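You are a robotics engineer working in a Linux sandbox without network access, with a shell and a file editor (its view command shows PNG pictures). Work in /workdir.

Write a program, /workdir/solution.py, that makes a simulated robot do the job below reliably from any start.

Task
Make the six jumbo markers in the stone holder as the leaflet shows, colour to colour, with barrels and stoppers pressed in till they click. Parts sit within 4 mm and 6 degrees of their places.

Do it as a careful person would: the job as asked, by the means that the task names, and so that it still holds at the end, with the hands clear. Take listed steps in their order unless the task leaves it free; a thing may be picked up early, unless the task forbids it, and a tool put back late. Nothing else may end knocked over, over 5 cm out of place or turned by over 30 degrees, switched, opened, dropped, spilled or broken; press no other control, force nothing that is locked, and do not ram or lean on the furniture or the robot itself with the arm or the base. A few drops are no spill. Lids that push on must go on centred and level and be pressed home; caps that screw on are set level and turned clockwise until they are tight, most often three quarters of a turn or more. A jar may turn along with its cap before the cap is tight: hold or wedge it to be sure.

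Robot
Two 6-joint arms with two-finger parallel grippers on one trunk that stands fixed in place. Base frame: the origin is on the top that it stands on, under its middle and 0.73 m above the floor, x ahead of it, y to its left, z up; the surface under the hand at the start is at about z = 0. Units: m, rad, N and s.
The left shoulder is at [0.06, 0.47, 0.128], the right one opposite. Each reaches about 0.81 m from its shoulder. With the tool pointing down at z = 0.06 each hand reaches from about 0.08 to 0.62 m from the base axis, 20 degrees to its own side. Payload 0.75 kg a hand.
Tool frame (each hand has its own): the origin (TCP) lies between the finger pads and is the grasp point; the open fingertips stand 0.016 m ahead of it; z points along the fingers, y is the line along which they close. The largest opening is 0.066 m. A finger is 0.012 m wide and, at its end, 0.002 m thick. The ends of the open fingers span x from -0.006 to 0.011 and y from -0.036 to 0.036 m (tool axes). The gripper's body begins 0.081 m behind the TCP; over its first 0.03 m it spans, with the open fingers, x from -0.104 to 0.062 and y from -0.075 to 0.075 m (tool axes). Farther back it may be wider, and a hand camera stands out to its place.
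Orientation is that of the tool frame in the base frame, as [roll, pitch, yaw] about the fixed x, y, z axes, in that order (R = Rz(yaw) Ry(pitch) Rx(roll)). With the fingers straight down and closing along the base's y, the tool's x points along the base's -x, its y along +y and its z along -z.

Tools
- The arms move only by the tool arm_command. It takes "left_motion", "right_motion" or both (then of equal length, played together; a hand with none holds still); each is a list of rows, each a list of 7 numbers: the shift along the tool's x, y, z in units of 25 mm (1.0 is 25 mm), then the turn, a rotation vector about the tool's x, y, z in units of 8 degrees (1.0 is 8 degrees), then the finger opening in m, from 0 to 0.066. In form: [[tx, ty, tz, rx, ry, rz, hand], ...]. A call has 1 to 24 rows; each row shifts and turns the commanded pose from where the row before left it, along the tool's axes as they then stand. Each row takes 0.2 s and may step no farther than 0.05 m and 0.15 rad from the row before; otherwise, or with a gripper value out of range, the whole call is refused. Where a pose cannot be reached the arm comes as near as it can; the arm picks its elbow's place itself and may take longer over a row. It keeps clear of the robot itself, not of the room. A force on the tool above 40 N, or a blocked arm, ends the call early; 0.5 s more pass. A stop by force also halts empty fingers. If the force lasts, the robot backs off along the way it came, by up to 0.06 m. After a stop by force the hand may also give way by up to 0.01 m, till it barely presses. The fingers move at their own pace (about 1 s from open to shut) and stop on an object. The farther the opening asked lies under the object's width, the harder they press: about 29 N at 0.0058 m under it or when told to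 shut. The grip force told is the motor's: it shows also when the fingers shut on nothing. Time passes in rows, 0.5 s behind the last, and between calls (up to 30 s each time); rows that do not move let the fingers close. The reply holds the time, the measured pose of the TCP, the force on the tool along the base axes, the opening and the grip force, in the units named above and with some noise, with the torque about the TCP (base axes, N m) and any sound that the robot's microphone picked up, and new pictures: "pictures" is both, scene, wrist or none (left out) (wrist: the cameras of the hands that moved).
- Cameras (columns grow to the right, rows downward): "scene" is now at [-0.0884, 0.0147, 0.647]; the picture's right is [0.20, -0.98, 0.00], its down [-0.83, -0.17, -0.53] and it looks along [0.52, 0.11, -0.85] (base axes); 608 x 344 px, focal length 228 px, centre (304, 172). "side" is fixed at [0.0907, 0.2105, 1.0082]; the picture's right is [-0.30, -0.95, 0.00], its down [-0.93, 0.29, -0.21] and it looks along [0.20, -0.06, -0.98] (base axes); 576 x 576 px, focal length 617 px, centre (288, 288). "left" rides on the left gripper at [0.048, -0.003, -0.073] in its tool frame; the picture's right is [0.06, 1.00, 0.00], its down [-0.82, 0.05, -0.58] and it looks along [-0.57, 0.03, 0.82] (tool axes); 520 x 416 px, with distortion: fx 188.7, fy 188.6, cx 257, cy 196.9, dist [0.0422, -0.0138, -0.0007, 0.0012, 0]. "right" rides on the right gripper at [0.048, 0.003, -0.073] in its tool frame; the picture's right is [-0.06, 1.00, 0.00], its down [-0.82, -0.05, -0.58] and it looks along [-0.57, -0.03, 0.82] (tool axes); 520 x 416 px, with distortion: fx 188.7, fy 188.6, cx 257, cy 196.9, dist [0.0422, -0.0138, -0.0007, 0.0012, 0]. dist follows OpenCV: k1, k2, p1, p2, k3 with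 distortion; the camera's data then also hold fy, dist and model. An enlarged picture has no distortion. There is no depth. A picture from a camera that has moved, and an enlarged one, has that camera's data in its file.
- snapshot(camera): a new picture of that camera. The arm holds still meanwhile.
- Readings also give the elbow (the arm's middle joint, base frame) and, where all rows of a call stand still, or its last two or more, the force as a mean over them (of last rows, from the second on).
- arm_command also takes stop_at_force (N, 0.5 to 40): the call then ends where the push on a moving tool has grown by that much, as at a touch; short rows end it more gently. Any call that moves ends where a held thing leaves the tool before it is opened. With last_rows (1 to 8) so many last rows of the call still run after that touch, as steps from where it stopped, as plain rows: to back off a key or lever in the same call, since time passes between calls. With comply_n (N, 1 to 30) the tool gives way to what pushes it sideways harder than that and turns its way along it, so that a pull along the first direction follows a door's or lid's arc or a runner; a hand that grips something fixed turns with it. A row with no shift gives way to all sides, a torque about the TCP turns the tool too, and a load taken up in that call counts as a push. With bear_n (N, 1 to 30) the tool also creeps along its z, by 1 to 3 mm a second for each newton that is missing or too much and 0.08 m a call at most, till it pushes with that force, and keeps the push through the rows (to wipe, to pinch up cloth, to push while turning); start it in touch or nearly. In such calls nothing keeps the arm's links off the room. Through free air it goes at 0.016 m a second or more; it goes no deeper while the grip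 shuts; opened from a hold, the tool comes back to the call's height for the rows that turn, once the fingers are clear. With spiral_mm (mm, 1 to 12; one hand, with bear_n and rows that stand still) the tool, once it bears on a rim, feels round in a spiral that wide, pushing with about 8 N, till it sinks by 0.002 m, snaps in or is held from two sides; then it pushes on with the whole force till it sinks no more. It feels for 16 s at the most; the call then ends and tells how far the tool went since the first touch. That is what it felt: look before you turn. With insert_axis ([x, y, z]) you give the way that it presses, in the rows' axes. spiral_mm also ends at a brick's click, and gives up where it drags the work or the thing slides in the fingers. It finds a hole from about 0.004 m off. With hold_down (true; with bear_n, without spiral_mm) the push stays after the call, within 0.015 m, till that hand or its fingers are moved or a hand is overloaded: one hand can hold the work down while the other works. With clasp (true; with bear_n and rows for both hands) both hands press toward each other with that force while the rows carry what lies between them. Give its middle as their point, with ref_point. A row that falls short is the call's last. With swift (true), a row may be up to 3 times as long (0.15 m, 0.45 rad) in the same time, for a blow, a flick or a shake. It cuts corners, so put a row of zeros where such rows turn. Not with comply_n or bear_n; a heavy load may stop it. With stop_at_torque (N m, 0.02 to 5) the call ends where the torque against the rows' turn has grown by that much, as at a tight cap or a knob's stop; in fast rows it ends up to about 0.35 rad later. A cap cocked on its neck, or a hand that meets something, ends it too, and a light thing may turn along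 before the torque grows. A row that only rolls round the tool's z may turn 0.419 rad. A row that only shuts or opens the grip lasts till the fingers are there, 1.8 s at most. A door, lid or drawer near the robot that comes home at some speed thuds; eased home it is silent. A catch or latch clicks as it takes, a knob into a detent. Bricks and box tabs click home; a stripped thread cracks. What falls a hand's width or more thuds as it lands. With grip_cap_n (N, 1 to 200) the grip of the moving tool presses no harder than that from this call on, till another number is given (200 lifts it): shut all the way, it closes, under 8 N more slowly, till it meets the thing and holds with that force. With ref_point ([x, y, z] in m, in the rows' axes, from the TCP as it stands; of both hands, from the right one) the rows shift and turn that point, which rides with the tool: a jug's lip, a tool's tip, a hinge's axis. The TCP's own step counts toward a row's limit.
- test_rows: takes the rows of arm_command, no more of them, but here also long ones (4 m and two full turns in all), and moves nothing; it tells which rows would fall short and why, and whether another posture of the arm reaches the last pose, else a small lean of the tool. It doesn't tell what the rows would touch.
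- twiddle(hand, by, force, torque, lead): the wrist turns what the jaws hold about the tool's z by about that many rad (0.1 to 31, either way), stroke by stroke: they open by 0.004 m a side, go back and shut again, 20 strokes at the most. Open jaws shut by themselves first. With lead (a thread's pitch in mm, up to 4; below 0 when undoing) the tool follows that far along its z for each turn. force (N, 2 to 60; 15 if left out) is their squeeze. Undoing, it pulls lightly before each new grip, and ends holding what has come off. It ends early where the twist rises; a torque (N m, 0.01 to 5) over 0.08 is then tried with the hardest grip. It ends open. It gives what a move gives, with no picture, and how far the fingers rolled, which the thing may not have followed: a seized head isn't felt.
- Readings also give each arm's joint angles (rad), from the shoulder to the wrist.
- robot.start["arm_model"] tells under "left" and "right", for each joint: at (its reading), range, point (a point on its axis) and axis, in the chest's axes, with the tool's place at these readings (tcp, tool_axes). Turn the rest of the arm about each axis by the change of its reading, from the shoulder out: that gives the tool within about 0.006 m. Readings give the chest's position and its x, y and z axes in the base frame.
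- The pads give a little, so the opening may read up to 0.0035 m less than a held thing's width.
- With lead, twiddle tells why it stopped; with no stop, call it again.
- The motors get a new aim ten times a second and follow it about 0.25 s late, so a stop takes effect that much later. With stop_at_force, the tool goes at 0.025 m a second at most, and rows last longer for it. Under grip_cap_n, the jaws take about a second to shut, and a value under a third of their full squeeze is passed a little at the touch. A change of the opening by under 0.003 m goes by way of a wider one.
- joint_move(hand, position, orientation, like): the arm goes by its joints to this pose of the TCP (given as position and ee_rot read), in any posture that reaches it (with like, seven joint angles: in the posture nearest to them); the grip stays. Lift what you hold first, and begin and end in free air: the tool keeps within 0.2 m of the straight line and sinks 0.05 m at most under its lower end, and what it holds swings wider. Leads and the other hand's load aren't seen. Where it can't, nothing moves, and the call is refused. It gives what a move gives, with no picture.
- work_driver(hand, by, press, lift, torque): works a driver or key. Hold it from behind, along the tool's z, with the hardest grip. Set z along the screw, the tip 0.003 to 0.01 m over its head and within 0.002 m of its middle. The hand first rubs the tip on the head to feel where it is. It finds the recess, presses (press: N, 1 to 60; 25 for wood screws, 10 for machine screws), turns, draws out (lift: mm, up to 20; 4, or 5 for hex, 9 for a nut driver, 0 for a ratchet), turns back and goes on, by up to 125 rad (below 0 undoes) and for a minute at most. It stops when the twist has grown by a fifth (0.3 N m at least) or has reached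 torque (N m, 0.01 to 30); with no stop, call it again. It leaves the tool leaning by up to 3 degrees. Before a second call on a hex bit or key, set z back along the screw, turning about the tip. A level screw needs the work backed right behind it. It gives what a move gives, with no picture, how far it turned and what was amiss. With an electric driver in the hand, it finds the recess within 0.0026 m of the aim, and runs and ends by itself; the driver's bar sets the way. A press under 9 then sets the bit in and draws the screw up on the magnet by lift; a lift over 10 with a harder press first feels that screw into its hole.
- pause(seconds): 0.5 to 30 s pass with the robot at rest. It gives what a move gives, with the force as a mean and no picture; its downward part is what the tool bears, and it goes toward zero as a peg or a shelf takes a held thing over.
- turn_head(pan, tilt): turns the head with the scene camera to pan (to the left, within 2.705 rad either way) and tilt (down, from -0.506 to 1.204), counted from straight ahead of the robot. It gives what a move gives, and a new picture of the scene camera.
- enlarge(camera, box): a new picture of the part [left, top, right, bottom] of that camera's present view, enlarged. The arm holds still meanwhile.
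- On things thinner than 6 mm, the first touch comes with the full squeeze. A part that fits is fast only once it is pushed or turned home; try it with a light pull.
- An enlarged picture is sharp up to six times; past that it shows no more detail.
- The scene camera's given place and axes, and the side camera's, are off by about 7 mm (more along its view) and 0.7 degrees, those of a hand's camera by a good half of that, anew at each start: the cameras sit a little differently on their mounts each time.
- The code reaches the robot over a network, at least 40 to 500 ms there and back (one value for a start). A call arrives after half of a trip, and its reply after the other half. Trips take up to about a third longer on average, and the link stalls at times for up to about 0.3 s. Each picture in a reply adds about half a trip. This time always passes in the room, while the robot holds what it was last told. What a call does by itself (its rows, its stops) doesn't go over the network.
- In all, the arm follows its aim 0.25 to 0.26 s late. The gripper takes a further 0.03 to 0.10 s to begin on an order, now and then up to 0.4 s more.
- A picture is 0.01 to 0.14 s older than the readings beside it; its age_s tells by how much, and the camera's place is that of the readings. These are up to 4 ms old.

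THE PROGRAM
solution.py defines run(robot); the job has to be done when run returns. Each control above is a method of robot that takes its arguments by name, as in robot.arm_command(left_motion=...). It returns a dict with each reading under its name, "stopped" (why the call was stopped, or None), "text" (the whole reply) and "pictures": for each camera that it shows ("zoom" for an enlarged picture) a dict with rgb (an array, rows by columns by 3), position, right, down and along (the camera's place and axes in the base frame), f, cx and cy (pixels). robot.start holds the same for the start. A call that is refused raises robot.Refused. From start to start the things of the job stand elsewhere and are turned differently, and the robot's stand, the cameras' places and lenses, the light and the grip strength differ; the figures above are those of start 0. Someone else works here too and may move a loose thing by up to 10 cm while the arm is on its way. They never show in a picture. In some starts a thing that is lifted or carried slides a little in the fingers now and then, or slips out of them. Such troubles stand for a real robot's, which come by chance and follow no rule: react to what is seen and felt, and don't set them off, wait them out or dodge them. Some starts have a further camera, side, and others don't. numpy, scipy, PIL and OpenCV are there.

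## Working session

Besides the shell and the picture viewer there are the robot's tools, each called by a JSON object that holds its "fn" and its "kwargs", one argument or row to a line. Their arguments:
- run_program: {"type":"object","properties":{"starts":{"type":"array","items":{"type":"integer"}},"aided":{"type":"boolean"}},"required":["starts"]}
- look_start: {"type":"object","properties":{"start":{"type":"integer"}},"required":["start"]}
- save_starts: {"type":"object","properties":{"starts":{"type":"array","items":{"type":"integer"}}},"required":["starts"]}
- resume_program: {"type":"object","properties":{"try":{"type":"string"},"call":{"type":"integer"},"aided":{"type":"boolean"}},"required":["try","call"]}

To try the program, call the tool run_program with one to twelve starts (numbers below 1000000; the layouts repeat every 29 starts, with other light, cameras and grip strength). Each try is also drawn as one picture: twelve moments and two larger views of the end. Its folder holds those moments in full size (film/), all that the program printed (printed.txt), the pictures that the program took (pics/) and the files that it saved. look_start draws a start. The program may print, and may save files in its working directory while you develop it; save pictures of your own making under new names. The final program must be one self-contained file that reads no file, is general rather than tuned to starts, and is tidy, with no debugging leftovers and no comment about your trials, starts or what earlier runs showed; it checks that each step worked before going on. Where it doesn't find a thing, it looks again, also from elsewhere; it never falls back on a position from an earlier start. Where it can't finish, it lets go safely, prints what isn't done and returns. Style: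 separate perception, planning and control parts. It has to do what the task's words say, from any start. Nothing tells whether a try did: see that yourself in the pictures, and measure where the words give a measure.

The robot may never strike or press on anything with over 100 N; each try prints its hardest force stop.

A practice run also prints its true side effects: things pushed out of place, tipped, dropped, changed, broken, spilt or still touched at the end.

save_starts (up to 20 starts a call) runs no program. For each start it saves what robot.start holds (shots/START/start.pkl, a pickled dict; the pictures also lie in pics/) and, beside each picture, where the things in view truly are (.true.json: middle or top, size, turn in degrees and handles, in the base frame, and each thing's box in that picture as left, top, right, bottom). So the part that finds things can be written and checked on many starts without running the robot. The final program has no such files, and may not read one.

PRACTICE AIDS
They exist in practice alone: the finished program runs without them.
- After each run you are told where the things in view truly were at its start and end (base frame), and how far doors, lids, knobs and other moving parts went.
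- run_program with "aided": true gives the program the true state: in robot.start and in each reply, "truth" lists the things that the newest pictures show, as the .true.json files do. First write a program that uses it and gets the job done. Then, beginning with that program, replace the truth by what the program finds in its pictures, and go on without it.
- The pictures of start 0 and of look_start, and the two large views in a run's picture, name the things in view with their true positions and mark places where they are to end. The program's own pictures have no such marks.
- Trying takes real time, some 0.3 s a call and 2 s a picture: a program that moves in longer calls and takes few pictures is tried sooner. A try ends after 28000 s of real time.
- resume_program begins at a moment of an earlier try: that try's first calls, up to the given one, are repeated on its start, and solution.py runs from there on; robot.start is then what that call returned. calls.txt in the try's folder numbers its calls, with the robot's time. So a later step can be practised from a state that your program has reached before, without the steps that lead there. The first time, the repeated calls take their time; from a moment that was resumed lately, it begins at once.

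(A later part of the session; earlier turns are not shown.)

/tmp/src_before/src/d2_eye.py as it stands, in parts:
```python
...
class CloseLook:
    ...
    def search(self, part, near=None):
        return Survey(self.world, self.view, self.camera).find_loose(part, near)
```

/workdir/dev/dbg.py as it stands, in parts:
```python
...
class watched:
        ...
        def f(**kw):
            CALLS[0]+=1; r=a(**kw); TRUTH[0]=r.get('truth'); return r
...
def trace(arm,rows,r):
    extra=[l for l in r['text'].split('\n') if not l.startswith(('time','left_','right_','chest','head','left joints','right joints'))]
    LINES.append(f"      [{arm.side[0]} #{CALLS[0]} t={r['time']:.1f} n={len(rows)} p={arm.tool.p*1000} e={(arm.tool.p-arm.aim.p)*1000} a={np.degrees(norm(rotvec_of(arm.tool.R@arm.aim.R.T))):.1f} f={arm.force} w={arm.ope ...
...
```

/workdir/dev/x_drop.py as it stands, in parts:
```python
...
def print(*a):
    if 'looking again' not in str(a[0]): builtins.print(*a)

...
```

View /tmp/see.png

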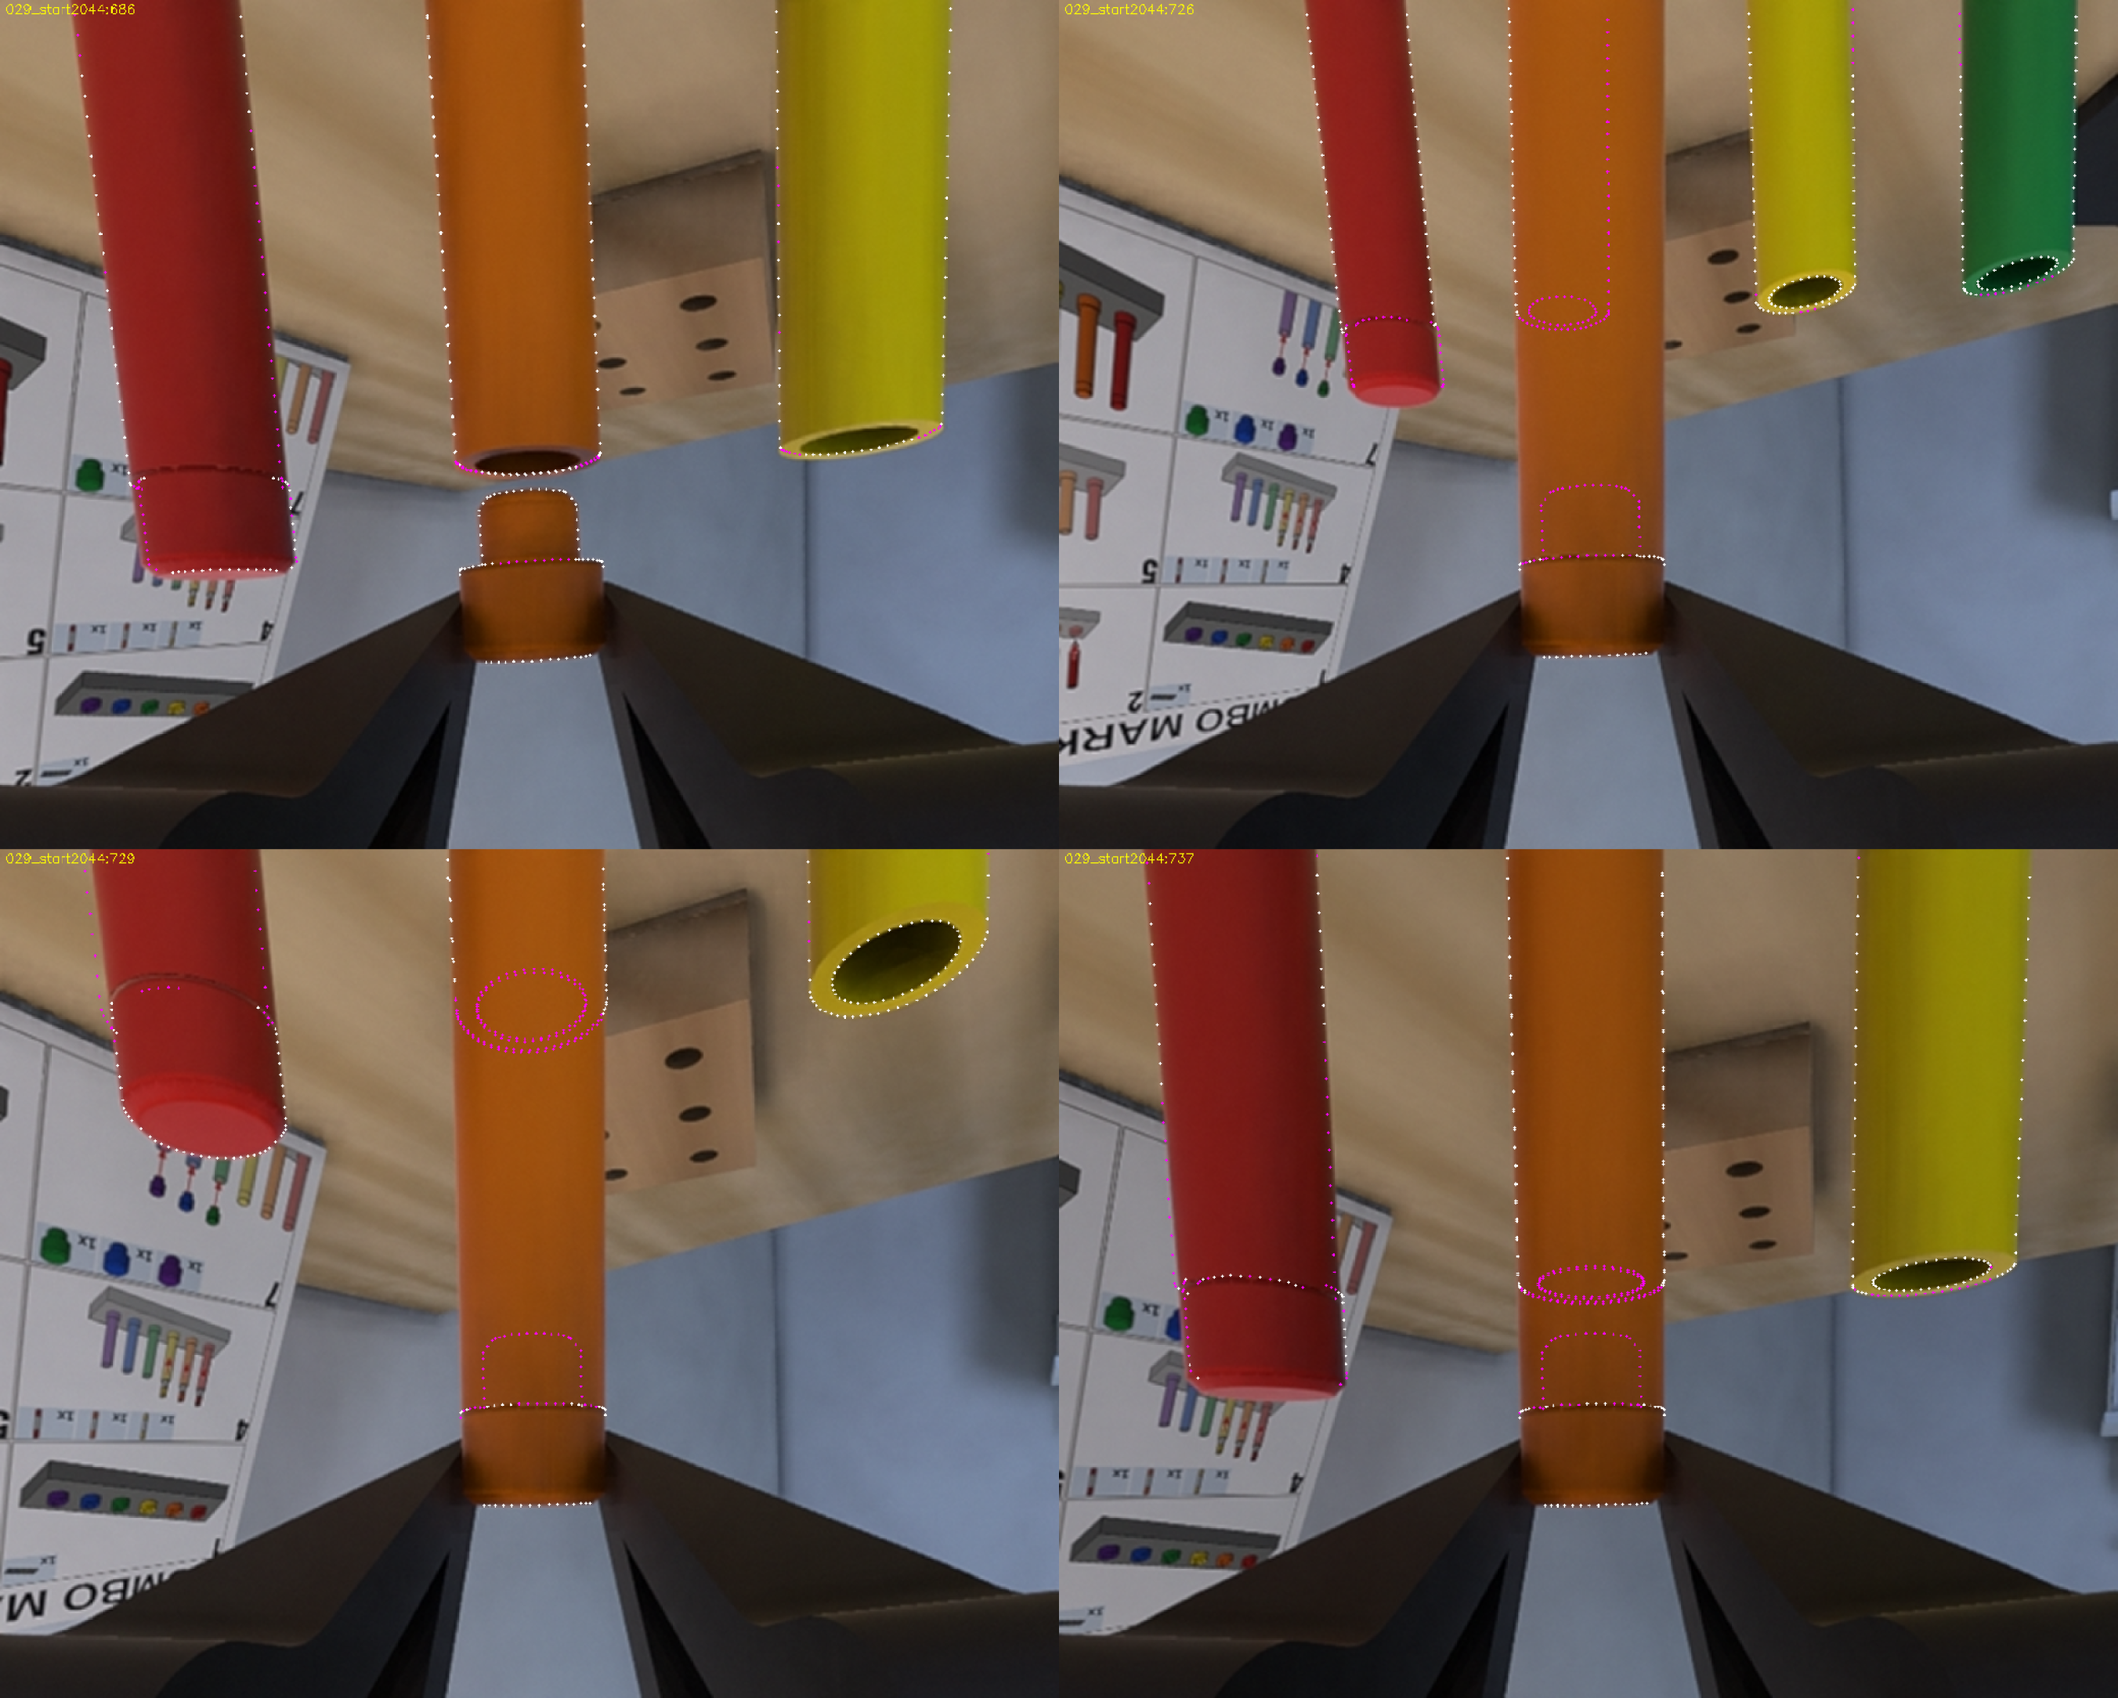

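```bash
cd /workdir
cat > dev/drags.py <<'EOF'
import re,sys,glob,numpy as np
pat=re.compile(r'\[([lr]) #(\d+) t=\S+ n=(\d+) p=\[([^\]]*)\] e=\[([^\]]*)\] a=\S+ f=\[([^\]]*)\]')
drags=[];ups=[];att=[];rises=[]
for d in sorted(sum((glob.glob(f'runs/{r}_*') for r in sys.argv[1:]),[])):
    seq=[];draw=False;last=None;pend=None
    for l in open(d+'/trace.txt'):
        m=pat.search(l)
        if m:
            p=np.array(m[4].split(),float);f=np.array(m[6].split(),float);n=int(m[3])
            if pend is not None and n==1 and np.array(m[5].split(),float)[2]<-3: rises.append((p[2]-last[2],d,m[2]))
            pend=None
            if n==1: seq.append(f[2])
            else: seq=[];draw=False
            if draw: ups.append((f[2],d,m[2],name))
            last=p;c=m[2]
        elif l.strip().startswith('lowered'):
            if len(seq)>2: drags.append((np.median(seq[-3:]),d,c))
            att.append(int(l.split()[1])); seq=[];pend=1
        elif l.strip().startswith('took'):
            draw=True;name=' '.join(l.split()[1:4])
        elif l.startswith('PUT'): draw=False
        elif 'LOOK' in l or 'depth' in l: seq=[];pend=None
v=np.array([x[0] for x in drags]);print('drag',len(v),np.percentile(v,[0,1,10,50,90,99,99.9,100]).round(1));print(sorted(drags)[-8:])
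v=np.array([x[0] for x in ups]);print('draw',len(v),np.percentile(v,[0,0.1,1,10,50,90,100]).round(1));print(sorted(ups)[:8])
print('attempts',np.bincount(att))
v=np.array([x[0] for x in rises]);print('rise',len(v),np.percentile(v,[0,1,10,25,50,90,100]).round(1))
EOF
python3 dev/drags.py 025 027 028 029
```

```text
drag 3441 [-3.   0.9  1.9  2.7  3.2  3.7  4.2  8.3]
[(np.float64(4.0), 'runs/025_start2014', '512'), (np.float64(4.0), 'runs/025_start2023', '1190'), (np.float64(4.0), 'runs/029_start3005', '525'), (np.float64(4.2), 'runs/028_start2054', '376'), (np.float64(4.2), 'runs/029_start3011', '21'), (np.float64(4.3), 'runs/028_start2054', '380'), (np.float64(4.4), 'runs/029_start2044', '736'), (np.float64(8.3), 'runs/029_start2044', '744')]
draw 3018 [-10.4 -10.2  -9.2  -5.   -3.9  -2.6  -0.1]
[(np.float64(-10.4), 'runs/027_start2039', '1778', 'orange barrel [-2.68'), (np.float64(-10.3), 'runs/027_start2039', '2016', 'orange barrel [-3.44'), (np.float64(-10.2), 'runs/027_start2039', '1176', 'orange barrel [-4.63'), (np.float64(-10.2), 'runs/027_start2039', '1536', 'orange barrel [-2.99'), (np.float64(-10.2), 'runs/027_start2039', '2161', 'orange barrel [-5.25'), (np.float64(-10.1), 'runs/027_start2039', '683', 'orange barrel [-5.43'), (np.float64(-10.0), 'runs/027_start2039', '1825', 'orange barrel [-2.98'), (np.float64(-9.8), 'runs/027_start2039', '184', 'orange barrel [-5.79')]
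attempts [3886  152   25    2]
rise 179 [-1.1 -0.1  7.6 10.6 12.6 22.1 37.6]
```

```bash
cd /workdir; cat src/d2_eye.py
```

```text
# ======================================================================================
# Perception: a hand's camera
# ======================================================================================

class Eye:
    """Takes a hand's pictures and knows where its camera sits in the grip's frame."""

    def __init__(self, robot, side):
        self.robot, self.side, self.mount = robot, side, None

    def enlarged(self, zoom, top=0.0):
        raw = self.robot.start["pictures"][self.side]
        height, width = np.array(raw["rgb"].shape[:2]) / zoom
        box = [raw["cx"] - width / 2, top * height, raw["cx"] + width / 2, (top + 1) * height]
        return View(self.robot.enlarge(camera=self.side, box=[float(x) for x in box])["pictures"]["zoom"])

    def calibrate(self, grip, opening):
        """Find the camera's place from the open fingertips; return whether they showed clearly."""
        view = self.enlarged(2.2, 0.4)
        fit = fit_mount(view, grip.inverse() @ view.stated, opening)
        self.mount = fit.camera
        shown_fit("mount", view, fit, self.mount.p * 1000)  # DEV
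        return fit.share() > 0.75

    def look(self, world, grip, opening, zoom=1.8):
        view = self.enlarged(zoom)
        mask_fingers(view, self.mount, opening)
        return CloseLook(world, view, self.mount, grip)


class CloseLook:
    """What one picture from a hand's camera tells about the hand, the part in it and the things before it."""

    def __init__(self, world, view, mount, grip):
        self.world, self.view, self.mount = world, view, mount
        self.camera = grip @ mount
        self.held = []      # the shape in the fingers, with its pose in the grip's frame
        self.located = 0.0  # how surely a block has told where the camera is, from 0 to 1

    @property
    def grip(self):
        return self.camera @ self.mount.inverse()

    def hiding(self, camera):
        return [(shape, camera @ self.mount.inverse() @ in_hand) for shape, in_hand in self.held]

    def block_outline(self, block, camera, but=None):
        things = [thing for thing in self.world.with_parts(block) if thing is not but]
        return world_outline(self.view, camera, self.world, things, self.hiding(camera))

    def locate(self, block, span, but=None):
        """Find the camera's true pose from a block that is within span of where it should show."""
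        def outline_from(camera):
            return self.block_outline(block, camera, but)

        def plausible(fit):
            jump = self.grip.inverse() @ fit.camera @ self.mount.inverse()
            return norm(jump.p) < span + 0.003 and norm(rotvec_of(jump.R)) < 0.05 + 5 * span

        shifts = lattice((span, span / 12), (span, span / 12), (span / 2, span / 6))
        shift, _ = best_shift(self.view, self.camera, outline_from(self.camera), shifts)
        fits = [fit_camera(self.view, start, outline_from, (span / 2, span), (12, 8, 5, 3, 2, 2),
                           prior=self.camera, play=block.leaning)
                for start in [self.camera] + [self.camera.shifted(-shift)] * bool(norm(shift) > 0.002)]
        fit = max(fits, key=lambda fit: fit.worth() - 1000 * (not plausible(fit)))
        shown_fit("locate " + block.name, self.view, fit, (fit.camera.p - self.camera.p) * 1000, np.degrees(rotvec_of(fit.camera.R @ self.camera.R.T)), int(plausible(fit)))  # DEV
        if plausible(fit) and fit.share() > 0.45 and fit.count() > 20 + 750 * span:
            self.camera, self.located = fit.camera, min(fit.count() / 200, 1.0)
        return self.located > 0

    def should_show(self, block):
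        return len(self.block_outline(block, self.camera)) > 120

    def fit_near(self, part, pose, span, slack, foot=None):
        """Fit a part whose top is within span of this pose's. With a foot, it stands in a hole and leans about that point."""
        def shown(outline):
            return visible(self.view, self.camera, self.world, outline, part, self.hiding(self.camera))

        outline = part_outline(self.view, self.camera, part, pose)
        outline = outline[shown(outline) & (outline.points[:, 2] > pose.p[2] - 0.03)]
        shift, _ = best_shift(self.view, self.camera, outline, lattice((span, 0.001), (span, 0.001), (0.002, 0.002)), 0.0015)
        if foot is None:
            pivot, moved = pose(part.shape.tip / 2), pose.shifted(shift)
        else:
            pivot, moved = foot, pose.turned(turn_onto(pose.p - foot, pose.p + shift - foot), foot)
        fits = [fit_part(self.view, self.camera, part, start, slack, pivot, shown) for start in (pose, moved)]
        return max(fits, key=lambda entry: entry[1].count())

    def fit_standing(self, part, pose, span):
        if part.hole is None:
            return self.fit_near(part, pose, span, (0.003, 0.003, 0.002, 0.01, 0.01, 0.1))
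        foot = part.block.hole(part.hole, part.block.rim - FOOT)
        return self.fit_near(part, pose, span, (0.0006, 0.0006, 0.0002, 0.02, 0.02, 0.001), foot)

    def measure(self, part, span, least_share=0.45):
        """The true pose of a part that is within span of where it is thought to be, or None if it does not show there."""
        found, fit = self.fit_standing(part, part.pose, span)
        shown_fit("measure " + part.name, self.view, fit, (found.p - part.pose.p) * 1000, found.axis)  # DEV
        return found if fit.share() > least_share and fit.count() > 20 else None

    def rested(self, shape, pose):
        """A small loose part's pose, moved along the line of sight toward the height at which it would rest.

        With sheen on its edges, its size in the picture tells only roughly how far off it is.
        """
        middle, rest = pose(shape.tip / 2), self.world.resting_height(shape, pose)
        height = rest + np.interp(middle[2] - rest, (-0.005, 0.008, 0.02, 1.0), (-0.0022, 0.0036, 0.02, 1.0))
        return pose.shifted(at_height(self.camera.p, middle, height) - middle)

    def shows_bore(self, host):
        """Whether nothing stands out of a cap or barrel."""
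        _, fit = self.fit_standing(host, host.pose, 0.004)
        rim = fit.matched[fit.outline.kinds == DARK]
        note("  bore", host.name, rim.sum(), len(rim))  # DEV
        return rim.sum() > 0.6 * len(rim) + 2

    def measure_held(self, part, in_hand, settled):
        """A held part's pose in the grip's frame, or None if it does not show.

        It may have slid or swung between the pads, and a stopper may have stood on its head. The last pose only
        gives way to a clearly better one, the more so once it is settled: right over its hole, the part is hard
        to tell from what it goes into.
        """
        view, mount = self.view, self.mount

        def shown(outline):
            lost = against_own_paint(self.camera.p, outline.moved(self.grip), self.world.located(), 0.001)
            return view.shows(mount, outline.points) & ~(lost & settled)

        def fitted(pose, slack=(0.003, 0.001, 0.003, 0.01, 0.03 if part.shape is STOPPER else 0.06, 0.01)):
            return fit_part(view, mount, part, pose, slack, PINCH, shown)

        def worth(pose, fit):
            between_pads = norm(np.cross(pose.p - PINCH, pose.axis)) < part.shape.radius + 0.002
            return fit.worth() - 25 * norm(np.cross(pose.axis, in_hand.axis)) - 1000 * (not between_pads)

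        def swung(angle):
            pose = in_hand.turned(turn([0.0, angle, 0.0]), PINCH)
            outline = part_outline(view, mount, part, pose)
            along = np.column_stack([np.cross([0.0, 1.0, 0.0], pose.axis), [0.0, 1.0, 0.0], pose.axis])
            shifts = lattice((0.006, 0.001), (0.0, 1.0), (0.016, 0.001)) @ along.T
            shift, score = best_shift(view, mount, outline[shown(outline)], shifts, 0.001)
            return score, pose.shifted(shift)

        pose, fit = fitted(in_hand, (1e-5, 1e-4)) if settled else fitted(in_hand)
        shown_fit("held kept " + part.name, view, fit, pose.p * 1000, np.degrees(slant_of(pose)), pose(part.shape.tip) * 1000)  # DEV
        if fit.share() < (0.55 if settled else 0.85):
            bands = list(np.radians(np.arange(-50, 55, 3)).reshape(7, -1))
            bands += [np.radians(np.arange(165, 196, 5))] * (part.shape is STOPPER and not settled)
            tries = [fitted(max(map(swung, band), key=lambda entry: entry[0])[1]) for band in bands]
            moved, moved_fit = fitted(max(tries, key=lambda entry: worth(*entry))[0])
            shown_fit("held moved " + part.name, view, moved_fit, moved.p * 1000, np.degrees(slant_of(moved)), moved(part.shape.tip) * 1000)  # DEV
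            if worth(moved, moved_fit) > worth(pose, fit) + 6:
                pose, fit = moved, moved_fit
        if fit.merit() < 0.35:
            return None
        self.held = [(part.shape, pose)]
        silhouette = cv2.convexHull(view.pixels(mount, fit.outline.points).astype(np.int32))
        cv2.fillConvexPoly(view.paints[part.colour], silhouette, 0.0)  # so that it is not taken for its cap or barrel
        return pose

    def shows_core(self, barrel):
        """Whether a barrel holds its core: the core's top is lighter than the wall above it, an empty bore darker."""
        pose = self.measure(barrel, 0.004) or barrel.pose
        eye, mouth = pose.inverse()(self.camera.p), lattice((0.0056, 0.0004), (0.0056, 0.0004), (0.0, 1.0))
        mouth = mouth[norm(mouth, axis=1) < 0.0056]
        off_axis = norm((mouth + (mouth - eye) * (FITTED_TOP[BARREL] - FITTED_TOP[CORE]) / eye[2]) * LEVEL, axis=1)
        light = self.view.lookup(self.view.value, self.view.pixels(self.camera, pose(mouth)))
        top, wall = light[off_axis < 0.0055], light[(off_axis > 0.0072) & (off_axis < 0.0105)]
        note("  core?", len(top), len(wall), np.median(top) / np.median(wall))  # DEV
        return min(len(top), len(wall)) > 10 and bool(np.median(top) > 0.9 * np.median(wall))

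    def search_seats(self, part, seats):
        """The pose of a part that stands in one of these seats, perhaps high and leaning, with its block and hole."""
        def fitted(seat, depth):
            mouth = seat.pose(part.shape.tip + seat.depth * UP)
            pose = seat.pose.shifted((seat.depth - depth) * seat.pose.axis)
            slack = (0.0006, 0.0006, 0.002, 0.1, 0.1, 0.001)
            return (*self.fit_near(part, pose, 0.15 * part.shape.length, slack, mouth), seat)

        pose, fit, seat = max((fitted(seat, depth) for seat in seats for depth in np.arange(seat.depth, 0.0, -0.003)),
                              key=lambda entry: entry[1].merit())
        shown_fit("in seat " + part.name, self.view, fit, (pose.p - seat.pose.p) * 1000, pose.axis, seat.hole)  # DEV
        return (pose, seat.block, seat.hole) if fit.merit() > 0.6 else (None, None, None)

    def search(self, part, near=None):
        return Survey(self.world, self.view, self.camera).find_loose(part, near)
```

```bash
cd /workdir; grep -H "core?" runs/02*/trace.txt | sed 's/np.float64//g' | cut -c1-100; grep -h TROUBLE runs/02[25789]*/trace.txt | sed 's/red\|orange\|yellow\|green\|blue\|purple/X/; s/left\|right/S/' | cut -c1-70 | sort | uniq -c | sort -rn
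```

```text
runs/020_start1045/trace.txt:  core? 238 222 0.6448971
runs/020_start1045/trace.txt:  core? 245 218 0.6173577
runs/020_start1045/trace.txt:  core? 244 219 0.6296016
runs/020_start1045/trace.txt:  core? 244 215 0.6311869
runs/020_start1045/trace.txt:  core? 230 220 0.6069095
runs/020_start1045/trace.txt:  core? 236 220 0.6167909
runs/020_start1045/trace.txt:  core? 238 214 0.64903915
runs/020_start1045/trace.txt:  core? 230 224 0.6416741
runs/020_start1045/trace.txt:  core? 232 222 0.6061772
runs/020_start1045/trace.txt:  core? 241 221 0.6292057
runs/020_start1045/trace.txt:  core? 226 226 0.6285994
runs/020_start1045/trace.txt:  core? 241 215 0.6220941
runs/020_start1045/trace.txt:  core? 229 219 0.61121273
runs/020_start1045/trace.txt:  core? 239 211 0.661662
runs/020_start1045/trace.txt:  core? 246 217 0.62373865
runs/020_start1045/trace.txt:  core? 240 211 0.60771215
runs/020_start1045/trace.txt:  core? 235 220 0.6287503
runs/020_start1045/trace.txt:  core? 237 216 0.63769644
runs/020_start1045/trace.txt:  core? 232 216 0.638224
runs/020_start1045/trace.txt:  core? 235 216 0.6032762
runs/020_start1045/trace.txt:  core? 237 220 0.6325413
runs/020_start1045/trace.txt:  core? 225 224 0.6402767
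runs/020_start1045/trace.txt:  core? 229 221 0.6153209
runs/020_start1045/trace.txt:  core? 232 220 0.5915722
runs/020_start1045/trace.txt:  core? 226 223 0.5905538
runs/020_start1045/trace.txt:  core? 241 222 0.6256257
runs/020_start1045/trace.txt:  core? 226 224 0.62886554
runs/020_start1045/trace.txt:  core? 228 223 0.6169895
runs/020_start1045/trace.txt:  core? 222 225 0.628736
runs/020_start1045/trace.txt:  core? 221 223 0.606966
runs/021_start1045/trace.txt:  core? 258 211 0.41586763
runs/021_start1045/trace.txt:  core? 252 214 0.4186417
runs/021_start1045/trace.txt:  core? 243 216 0.4134906
runs/021_start1045/trace.txt:  core? 245 218 0.373714
runs/021_start1045/trace.txt:  core? 241 219 0.36009336
runs/021_start1045/trace.txt:  core? 251 214 0.40301898
runs/021_start1045/trace.txt:  core? 242 217 0.407251
runs/021_start1045/trace.txt:  core? 238 216 0.42297646
runs/021_start1045/trace.txt:  core? 239 218 0.39362234
runs/021_start1045/trace.txt:  core? 235 216 0.41552404
runs/021_start1045/trace.txt:  core? 244 219 0.38203764
runs/023_start1044/trace.txt:  core? 254 209 0.62877595
runs/023_start1045/trace.txt:  core? 232 223 0.62516123
runs/023_start1046/trace.txt:  core? 237 218 0.7189543
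runs/024_start1051/trace.txt:  core? 235 217 0.5465867
runs/024_start1051/trace.txt:  core? 242 222 0.60837644
runs/024_start1051/trace.txt:  core? 245 215 0.6047327
runs/024_start1051/trace.txt:  core? 244 220 0.57820934
runs/024_start1053/trace.txt:  core? 217 224 1.8188031
runs/024_start1054/trace.txt:  core? 273 203 0.5515324
runs/024_start1054/trace.txt:  core? 264 213 0.5133734
runs/024_start1054/trace.txt:  core? 262 215 0.5779413
runs/024_start1054/trace.txt:  core? 257 217 0.544999
runs/024_start1054/trace.txt:  core? 252 218 0.55215365
runs/024_start1054/trace.txt:  core? 251 219 0.52831
runs/024_start1054/trace.txt:  core? 253 216 0.5703566
runs/024_start1054/trace.txt:  core? 256 215 0.5784351
runs/024_start1054/trace.txt:  core? 260 215 0.55297387
runs/024_start1054/trace.txt:  core? 256 216 0.50736266
runs/024_start1054/trace.txt:  core? 251 216 0.4961863
runs/024_start1054/trace.txt:  core? 255 216 0.56325525
runs/024_start1054/trace.txt:  core? 260 214 0.5823726
runs/024_start1054/trace.txt:  core? 256 211 0.5473311
runs/024_start1054/trace.txt:  core? 263 212 0.56033784
runs/024_start1054/trace.txt:  core? 263 209 0.556268
runs/024_start1054/trace.txt:  core? 262 213 0.5156601
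runs/024_start1054/trace.txt:  core? 251 215 0.5233188
runs/024_start1054/trace.txt:  core? 266 210 0.5712819
runs/024_start1054/trace.txt:  core? 256 212 0.50342137
runs/024_start1054/trace.txt:  core? 266 207 0.5648327
runs/024_start1054/trace.txt:  core? 256 212 0.5583434
runs/024_start1054/trace.txt:  core? 260 212 0.5422121
runs/024_start1056/trace.txt:  core? 237 217 1.1353711
runs/025_start2022/trace.txt:  core? 269 208 1.3782712
runs/029_start3007/trace.txt:  core? 236 223 1.409779
runs/029_start3008/trace.txt:  core? 227 225 1.9155853
     21 TROUBLE the S hand met something on its way down 
     15 TROUBLE the holder is not where it was 
      7 TROUBLE the X stopper is not where it was 
      3 TROUBLE the X ink core does not show in its place 
      3 TROUBLE the S arm stopped: out of reach 
      1 TROUBLE the barrel rack is not where it was 
      1 TROUBLE the S arm stopped: stopped in row 1 (right hand): the arm was 
```

```bash
cd /workdir; cat src/e_plan.py
```

```text
# ======================================================================================
# Planning: the arm, the grasp and the way
# ======================================================================================

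UPPER_ARM, FOREARM, WRIST_TO_TCP = 0.306, 0.300, 0.200
REACH = 0.590               # of the wrist from the shoulder, a little short of the stretched arm
WRIST_HEIGHT = 0.52         # over the shoulder, short of where the arm stands straight up
WRIST_PITCH = (0.32, 2.08)  # clear of the straight wrist and of the joint's stop
WRIST_ROLL = 2.6
LENS = np.array([0.046, 0.0, -0.074])
HOVER = 0.035               # the gap at which a hand first looks at what it is to take or enter
SPINS = turn(np.radians(np.arange(0, 360, 10))[:, None] * UP)
SLANTS = np.radians([-140, -125, -110, -90, -70, -55, -30, -15, 0, 10, 18, 26, 34, 42, 49, 55, 61, 75, 90, 110, 125, 140])
BEST_SLANT = {BARREL: 0.35, CORE: 0.55, STOPPER: 0.5}
RELAY_COST = 3.0            # of setting a part down and taking it again
LEEWAY = 0.003              # how far off its middle a loose part may be gripped, to keep the fingers off its neighbour


class Linkage:
    """An arm's geometry, and how its grip truly lies from where the readings put the TCP.

    A posture is the arm's heading, the slopes of upper arm and forearm and the wrist's roll, pitch and roll.
    """

    def __init__(self, shoulder):
        self.shoulder = shoulder
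        self.offset, self.grip_in_tool = np.zeros(3), Pose((0.0029, 0.0, 0.0008))
        self.sightings = []  # each a sensitivity and the error that was seen, scaled by how sure that is

    def grip(self, tool):
        return (tool @ self.grip_in_tool).shifted(self.offset)

    def tool(self, grip):
        return grip.shifted(-self.offset) @ self.grip_in_tool.inverse()

    def sensitivity(self, grip):
        """How the grip shifts and turns with likely errors of the joints, of the world's frame and of its own origin."""
        _, (elbow,), (wrist,) = self.frames(self.postures(grip[None])[0])
        across, forearm = unit(np.cross(UP, wrist - self.shoulder)), unit(wrist - elbow)
        hinges = [(self.shoulder, 0.01 * UP), (self.shoulder, 0.01 * across), (elbow, 0.01 * across),
                  (wrist, 0.04 * forearm), (wrist, 0.04 * unit(np.cross(forearm, grip.axis))), (wrist, 0.05 * grip.axis)]
        hinges += [(MIDDLE, 0.01 * axis) for axis in np.eye(3)]
        return np.transpose([np.r_[np.cross(axis, grip.p - point), axis] for point, axis in hinges]
                            + [np.r_[shift, 0, 0, 0] for shift in (*0.01 * np.eye(3), *0.003 * grip.R.T)])

    def correct(self, tool, grip, weight):
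        """Take in that the grip was seen at this pose while the readings gave that tool pose."""
        self.grip_in_tool.R = tool.R.T @ grip.R
        self.offset = grip.p - tool(self.grip_in_tool.p)
        error = np.r_[self.offset, rotvec_of(grip.R @ tool.R.T)]
        self.sightings.append(np.c_[self.sensitivity(grip), error] * weight / np.repeat([[0.0015], [0.007]], 3, axis=0))

    def expect(self, grip):
        """Take on the error that the sightings so far foretell near this grip pose."""
        if self.sightings:
            rows = np.vstack(self.sightings[-40:])
            ways, seen = rows[:, :-1], rows[:, -1]
            error = self.sensitivity(grip) @ np.linalg.solve(ways.T @ ways + np.eye(ways.shape[1]), ways.T @ seen)
            self.offset, self.grip_in_tool.R = error[:3], turn(grip.R.T @ error[3:])

    @staticmethod
    def forearm_frames(heading, slope):
        return Rotation.from_euler("ZY", np.c_[heading, np.pi / 2 - slope])

    def postures(self, grips):
        """The nearest postures within the arm's limits, and the strain in each (infinite where it falls short)."""
        tools = self.tool(grips)
        x, y, height = (tools.p - WRIST_TO_TCP * tools.axis - self.shoulder).T
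        wanted = norm([x, y, height], axis=0)
        span = np.clip(wanted, 0.16, REACH)
        slope, heading = np.arcsin(np.clip(np.minimum(height, WRIST_HEIGHT) / span, -1, 1)), np.arctan2(y, x)
        upper = slope + np.arccos((UPPER_ARM ** 2 + span ** 2 - FOREARM ** 2) / (2 * UPPER_ARM * span))
        fore = slope - np.arccos((FOREARM ** 2 + span ** 2 - UPPER_ARM ** 2) / (2 * FOREARM * span))
        wrist = self.forearm_frames(heading, fore).as_matrix().swapaxes(1, 2) @ tools.R
        roll, spin = np.arctan2(wrist[:, 1, 2], wrist[:, 0, 2]), np.arctan2(wrist[:, 2, 1], -wrist[:, 2, 0])
        pitch = np.arccos(np.clip(wrist[:, 2, 2], -1, 1))
        allowed = np.clip(pitch, *WRIST_PITCH)
        strain = (1.5 * excess(span, 0.49, REACH) + excess(pitch, 0.7, WRIST_PITCH[0]) + excess(pitch, 1.85, WRIST_PITCH[1])
                  + excess(np.hypot(x, y), 0.14, 0.07) + 0.2 * roll ** 2 + 0.1 * spin ** 2)
        short = ((span != wanted) | (height > WRIST_HEIGHT) | (pitch != allowed)
                 | (abs(roll) > 2.0) | (abs(spin) > WRIST_ROLL) | (abs(heading) > 2.0))
        return np.c_[heading, upper, fore, roll, allowed, spin], np.where(short, np.inf, strain)

    def frames(self, postures):
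        """The grip's pose, the elbow and the wrist in each posture."""
        heading, upper, fore = postures.T[:3]
        forearm = self.forearm_frames(heading, fore)
        elbow = self.shoulder + UPPER_ARM * self.forearm_frames(heading, upper).apply(UP)
        wrist = elbow + FOREARM * forearm.apply(UP)
        R = (forearm * Rotation.from_euler("ZYZ", postures[:, 3:])).as_matrix()
        return self.grip(Pose(wrist + WRIST_TO_TCP * R[..., 2], R)), elbow, wrist


def excess(value, harmless, limit):
    """A cost that grows from 0 at a harmless value to 1 at the limit."""
    return np.maximum((value - harmless) / (limit - harmless), 0.0) ** 2


def gripper_hull(*openings):
    """Points on the gripper in the grip's frame, each with the room that it needs as a fourth column."""
    points = []
    for back in (0.0, 0.006, 0.012, 0.02, 0.028, 0.038, 0.048, 0.06, 0.075):
        grown = min(back, 0.06)
        half, thickness = max(0.006, 0.005 + 0.38 * grown), 0.002 + 0.43 * grown
        points += [(x, side * (opening / 2 + y), TIP - back, 0.0015 + 0.08 * back) for side in (-1, 1)
                   for opening in openings for x in np.linspace(-half, half, 3) for y in (0.0, thickness)]
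    for box in (((-0.021, 0.021), (-0.075, 0.075), (-0.098, -0.073)),    # the fingers' rail
                ((0.038, 0.061), (-0.012, 0.012), (-0.095, -0.072)),     # the hand's camera
                ((-0.107, -0.06), (-0.025, 0.025), (-0.115, -0.092)),    # the bracket opposite
                ((-0.125, -0.04), (-0.025, 0.025), (-0.14, -0.12))):
        xs, ys, zs = (np.linspace(low, high, 1 + int(np.ceil((high - low) / 0.025))) for low, high in box)
        points += [(x, y, z, 0.009) for x in xs for y in ys for z in zs]
    return np.array(points + [(0.0, 0.0, z, 0.048) for z in (-0.14, -0.17, -0.2)])


def part_hull(shape, pose):
    heights = np.arange(0.005, shape.length, 0.008)
    return np.c_[pose(-heights[:, None] * UP), np.full(len(heights), shape.radius)]


class Obstacles:
    """All that an arm must keep clear of, as boxes with their upright edges rounded."""

    def __init__(self, world, linkages, but=()):
        self.solids = []
        for part in world.located():
            if part not in but:
                radius, length = part.shape.radius, part.shape.length
                self.add(part.pose @ Pose(-length / 2 * UP), (radius, radius, length / 2), radius)
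        for block in world.blocks():
            self.add(block.pose @ Pose(block.size[2] / 2 * UP), np.array(block.size) / 2, 0.0)
        self.add(Pose((-0.1, 0.0, 0.66)), (0.1, 0.1, 0.09), 0.1)   # the head
        self.add(Pose((-0.07, 0.0, 0.0)), (0.115, 0.045, 0.7), 0.045)  # its pole, which leans back
        self.add(Pose(), (0.07, 0.07, 0.03), 0.07)                 # the pole's foot
        for linkage in linkages:
            self.add(Pose(linkage.shoulder * LEVEL), (0.075, 0.075, 0.16), 0.075)
            self.add(Pose(linkage.shoulder * LEVEL), (0.105, 0.105, 0.02), 0.105)
        if world.leaflet is not None:
            left, right = world.leaflet
            back = unit(np.cross(left - right, UP))
            sheet = Pose((left + right) / 2, attitude(np.cos(0.4) * UP + np.sin(0.4) * back))
            self.add(sheet @ Pose((0.1, 0.0, 0.1)), (0.1, norm(left - right) / 2 + 0.01, 0.2), 0.0)

    def add(self, pose, half, rounding):
        self.solids.append((pose, np.array(half) - rounding * LEVEL, rounding))

    def distance(self, points, most=0.1):
        """How far each point is from the nearest solid, up to most."""
        flat = points.reshape(-1, 3)
        nearest = np.full(len(flat), most)
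        x, y, z = (np.ascontiguousarray(c) for c in flat.T)
        for pose, half, rounding in self.solids:
            low, high = (pose.p + sign * (abs(pose.R) @ half + rounding + most) for sign in (-1, 1))
            near = np.flatnonzero((x > low[0]) & (x < high[0]) & (y > low[1]) & (y < high[1]) & (z < high[2]))
            a, b, c = (abs((flat[near] - pose.p) @ pose.R) - half).T
            side = np.hypot(np.maximum(a, 0), np.maximum(b, 0)) + np.minimum(np.maximum(a, b), 0) - rounding
            gap = np.hypot(np.maximum(side, 0), np.maximum(c, 0)) + np.minimum(np.maximum(side, c), 0)
            nearest[near] = np.minimum(nearest[near], gap)
        return nearest.reshape(points.shape[:-1])

    def clearance(self, linkage, postures, hull):
        """The least room to spare round the hand and the forearm in each posture."""
        grips, elbow, wrist = linkage.frames(postures)
        hand = hull[:, :3] @ grips.R.swapaxes(1, 2) + grips.p[:, None]
        forearm = wrist[:, None] + np.linspace(0.1, 1, 7)[:, None] * (elbow - wrist)[:, None]
        return np.minimum((np.minimum(self.distance(hand, 0.085), hand[..., 2] + 0.004) - hull[:, 3]).min(1),
                          self.distance(forearm).min(1) - 0.055)


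def working_opening(shape):
    return 2 * shape.radius + 0.015


def holds(shape):
    """The ways to hold a part, as its poses in the grip's frame: each depth of pinch with each slant."""
    R = np.tile(turn((np.pi + SLANTS)[:, None] * [0.0, 1.0, 0.0]), (len(shape.pinches), 1, 1))
    return Pose(PINCH + np.repeat(shape.pinches, len(SLANTS))[:, None] * R[..., 2], R)


def slant_of(in_hand):
    """The angle between the fingers and the part's axis; above 0, its tip lies on the camera's side."""
    return np.arctan2(-in_hand.axis[..., 0], -in_hand.axis[..., 2])


def pinch_of(in_hand):
    return ((in_hand.p - PINCH) * in_hand.axis).sum(-1)


def clearing_lift(shape, pose, in_hand):
    """How far the hand must rise from gripping a part till the fingertips are clear of it."""
    return 0.006 + pinch_of(in_hand) * max(pose.axis[2], 0.0) + shape.radius * norm(pose.axis[:2])


def least_room(part):
    """The room that a grip must leave. The more often a part could not be had, the more of the margin is given up."""
    return -0.001 * min(1 + len(part.not_at), 4)


@dataclass
class Move:
    """A plan to take a part with one arm and set it into a seat."""
    cost: float
    side: str
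    grip: Pose
    seat: Seat


class Planner:
    def __init__(self, world, linkages):
        self.world, self.linkages = world, linkages

    def obstacles(self, *but):
        return Obstacles(self.world, self.linkages.values(), but)

    def best_grips(self, side, part, pose, in_hand, rise, host, failed, asides=(0.0,)):
        """For each way of holding a part at this pose: the cost of the best grip pose, and that pose.

        The hand has to be able to come straight down from rise above, and to see the part on the way.
        It may keep aside by any of these distances along its x. Grips like those of the failed moves cost more.
        """
        linkage, obstacles, count = self.linkages[side], self.obstacles(part, host), len(in_hand.p)
        spun = Pose(np.tile(pose.p, (len(SPINS), 1)), attitude(pose.axis) @ SPINS)
        ways, spins = np.divmod(np.arange(count * len(SPINS)), len(SPINS))
        grips, rises = spun[spins] @ in_hand[ways].inverse(), (rise + np.zeros(count))[ways, None] * UP
        cost = np.where((grips.axis[:, 2] < -0.42) & (abs(grips.R[:, 2, 1]) < 0.15), 0.0, np.inf)
        lever = abs(pinch_of(in_hand) - part.shape.length / 2) * norm(pose.axis[:2])  # its weight would turn it in the pads
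        cost += 3.0 * excess(lever, 0.03, 0.05)[ways]
        for move in failed:
            cost += 2.0 * (move.side == side) * np.exp(-(norm(grips.R - move.grip.R, axis=(1, 2)) / 0.6) ** 2)
        hull = gripper_hull(2 * part.shape.radius, working_opening(part.shape))
        for share, weight in ((0.0, 1.0), (1.0, 0.3), (0.5, 0.0)):
            live = np.flatnonzero(np.isfinite(cost))
            if not len(live):
                break
            postures, strain = linkage.postures(grips[live].shifted(share * rises[live]))
            fine = np.isfinite(strain)
            room = np.full(len(live), -1.0)
            if fine.any():
                room[fine] = np.max([obstacles.clearance(linkage, postures[fine], hull + (aside, 0, 0, 0)) - abs(aside) / 4
                                     for aside in asides], axis=0)
            cramp = 1.5 * excess(room, 0.01, 0.0) + excess(room, 0.001, 0.0)
            cost[live] += np.where(room < least_room(part), np.inf, weight * np.where(fine, strain, 0) + cramp)
        live = np.flatnonzero(np.isfinite(cost))
        watched = host.pose.p - 0.008 * UP if host else grips[live](PINCH)
        sight = watched + np.linspace(0.1, 0.8, 12)[:, None, None] * (grips[live](LENS) + rises[live] / 2 - watched)
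        cost[live] += 2.0 * (obstacles.distance(sight, 0.01).min(0) < 0.003)
        best = cost.reshape(count, -1).argmin(1) + np.arange(count) * len(SPINS)
        return cost[best], grips[best]

    def setting_grips(self, side, part, seat, in_hand):
        """Like best_grips, for setting a part into a seat. The camera has to see its tip and the hole."""
        failed = [move for move in part.failed_puts[1:] if norm(move.seat.pose.p - seat.pose.p) < 0.02]  # one miss is chance
        cost, grips = self.best_grips(side, part, seat.pose, in_hand, seat.depth + HOVER, seat.host, failed)
        slant, sight = slant_of(in_hand), in_hand(part.shape.tip - HOVER * UP) - LENS
        cost = cost + excess(abs(slant), 0.3, 0.0)
        if seat.depth:
            cost = (cost + ((slant - BEST_SLANT[part.shape]) / 0.4) ** 2 + 6 * excess(slant, 0.3, 0.0)
                    + 4 * excess(np.arctan2(sight[:, 0], sight[:, 2]), 0.1, 0.18)
                    + 0.6 * np.searchsorted((0.025, 0.06), pinch_of(in_hand)))
            if part.shape is STOPPER:  # fingertips that reach past its head would meet the barrel before the click
                cost += 6 * excess(pinch_of(in_hand), 0.005, 0.008)
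        return np.where(cost < 30.0, cost, np.inf), grips

    def free_spots(self, part):
        """A few bare spots of the table with room for a part, between the arms if possible."""
        spots = self.world.bare_spots
        spots = spots[self.obstacles(part).distance(spots, 0.2) > 0.045 + part.shape.length / 2]
        spots = spots[np.argsort(norm(spots - MIDDLE, axis=1))]
        chosen = []
        for spot in spots:
            if len(chosen) < 8 and all(norm(spot - other) > 0.07 for other in chosen):
                chosen.append(spot)
        return chosen

    def interim_seats(self, part):
        """Places to set a part down on the way: first those where it stands, then those where it lies."""
        spots = self.free_spots(part)
        upright = [Seat(resting(STOPPER, spot, axis)) for axis in (UP, -UP) for spot in spots if part.shape is STOPPER]
        lying = [Seat(resting(part.shape, spot, axis)) for spot in spots for axis in level_directions(8)]
        return self.world.rack_seats(part) + upright, lying

    def plan(self, part):
        """The best move that brings a part into its marker, or to where the next move can; None if there is none."""
        sides, final, ways = list(self.linkages), self.world.final_seat(part), holds(part.shape)
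        rise = clearing_lift(part.shape, part.pose, ways) + HOVER
        host = final.host if part.block is final.block else None
        asides = (0.0,) if part.block else (0.0, LEEWAY, -LEEWAY)
        taking = {side: self.best_grips(side, part, part.pose, ways, rise, host, part.failed_takes, asides) for side in sides}
        fitting = {side: self.setting_grips(side, part, final, ways)[0] for side in sides}

        def move_to(seat, setting, further):
            total = np.array([taking[side][0] + setting[side] for side in sides])
            arm, way = np.unravel_index(total.argmin(), total.shape)
            return Move(total.min() + further, sides[arm], taking[sides[arm]][1][way], seat)

        best = move_to(final, fitting, 0.0)
        least = min(taking[side][0].min() for side in sides) + min(fitting[side].min() for side in sides) + RELAY_COST
        for seats in self.interim_seats(part):
            for seat in seats:
                if best.cost <= least + 1.0:
                    break
                setting = {side: self.setting_grips(side, part, seat, ways)[0] for side in sides}
                further = min((setting[side] + fitting[side]).min() for side in sides) + RELAY_COST
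                best = min(best, move_to(seat, setting, further), key=lambda move: move.cost)
            least += 3.0
        return best if np.isfinite(best.cost) else None

    def eased(self, side, part, grip):
        """A grip on a loose part, shifted and turned a little where that gives the fingers more room; and that room."""
        linkage, steps = self.linkages[side], lattice((1.0, 0.5), (1.0, 0.5))
        turned = Pose(R=turn(0.1 * steps[:, :1] * UP) @ grip.R)
        grips = turned.shifted(grip(PINCH) - turned(PINCH) + LEEWAY * steps[:, 1:] * grip.R[:, 0])
        postures, strain = linkage.postures(grips)
        hull = gripper_hull(2 * part.shape.radius, working_opening(part.shape))
        room = np.where(np.isfinite(strain), self.obstacles(part).clearance(linkage, postures, hull), -1.0)
        best = np.argmax(np.minimum(room, 0.005) - 0.0005 * norm(steps, axis=1))
        note("  eased", steps[best], room[best] * 1000, room[len(room) // 2] * 1000)  # DEV
        return grips[best], room[best]

    def plan_held(self, side, part, in_hand, seats):
        """The best move into one of these seats for a part as it is held, or None."""
        options = [(*self.setting_grips(side, part, seat, in_hand[None]), seat) for seat in seats]
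        return min((Move(cost[0], side, grips[0], seat) for cost, grips, seat in options if np.isfinite(cost[0])),
                   key=lambda move: move.cost, default=None)

    def pointing_at(self, side, spot, distance, tilt):
        """The grip pose that points at a spot from this far, tilted away from the arm's shoulder."""
        outward = unit((spot - self.linkages[side].shoulder) * LEVEL)
        axis = np.sin(tilt) * outward - np.cos(tilt) * UP
        return Pose(spot - distance * axis, attitude(axis))

    def nearer_side(self, spot):
        return min(self.linkages, key=lambda side: norm(spot - self.linkages[side].shoulder))

    def search_spots(self, part):
        """Spots from which to look over the whole table: first one arm's and the nearest to where a part was."""
        first = self.nearer_side(part.last_seen)
        spots = lattice((0.18, 0.18), (0.54, 0.18), (0.0, 1.0)) + (0.22, 0.0, 0.0)
        spots = [spot for spot in spots if all(norm((spot - arm.shoulder) * LEVEL) > 0.17 for arm in self.linkages.values())]
        return sorted([part.last_seen * LEVEL] + spots,
                      key=lambda spot: norm(spot - part.last_seen) + (self.nearer_side(spot) != first))

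    def vantage(self, side, grip, hull):
        """A pose not far back along the fingers, with no obstacle between, that has plenty of room all round."""
        linkage, distances = self.linkages[side], np.arange(0.015, 0.3, 0.02)
        postures, _ = linkage.postures(grip.shifted(-distances[:, None] * grip.axis))
        room = self.obstacles().clearance(linkage, postures, hull)
        room[np.minimum.accumulate(room) < min(room[0], 0.0) - 0.005] = -1.0
        return linkage.frames(postures)[0][np.argmax(np.minimum(room, 0.03) - 0.05 * distances)]

    def route(self, side, start, goal, hull):
        """The grip's poses along the lowest clear way from start to goal, in three legs: up, across and down."""
        linkage, obstacles, best = self.linkages[side], self.obstacles(), None
        for extra in np.arange(0.0, 0.2, 0.025):
            height = max(start.p[2], goal.p[2]) + extra
            up, down = (linkage.postures(end.shifted(np.linspace(
                0.0, height - end.p[2], 2 + int((height - end.p[2]) / 0.03))[:, None] * UP))[0] for end in (start, goal))
            legs = [up, np.linspace(up[-1], down[-1], 2 + int(abs(up[-1] - down[-1]).max() / 0.07)), down[::-1]]
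            postures = np.vstack(legs)
            places = linkage.frames(postures)[0].p
            aside = np.minimum(*(norm((places - end.p) * LEVEL, axis=1) for end in (start, goal)))
            spare = obstacles.clearance(linkage, postures, hull) - np.minimum(aside, 0.025)
            spare = spare[aside > 0.002].min(initial=0.0)
            if best is None or spare > best[0] + 0.002:
                best = spare, legs
            if spare >= 0.0:
                break
        return [linkage.frames(leg)[0] for leg in best[1] if abs(leg[-1] - leg[0]).max() > 0.003]
```

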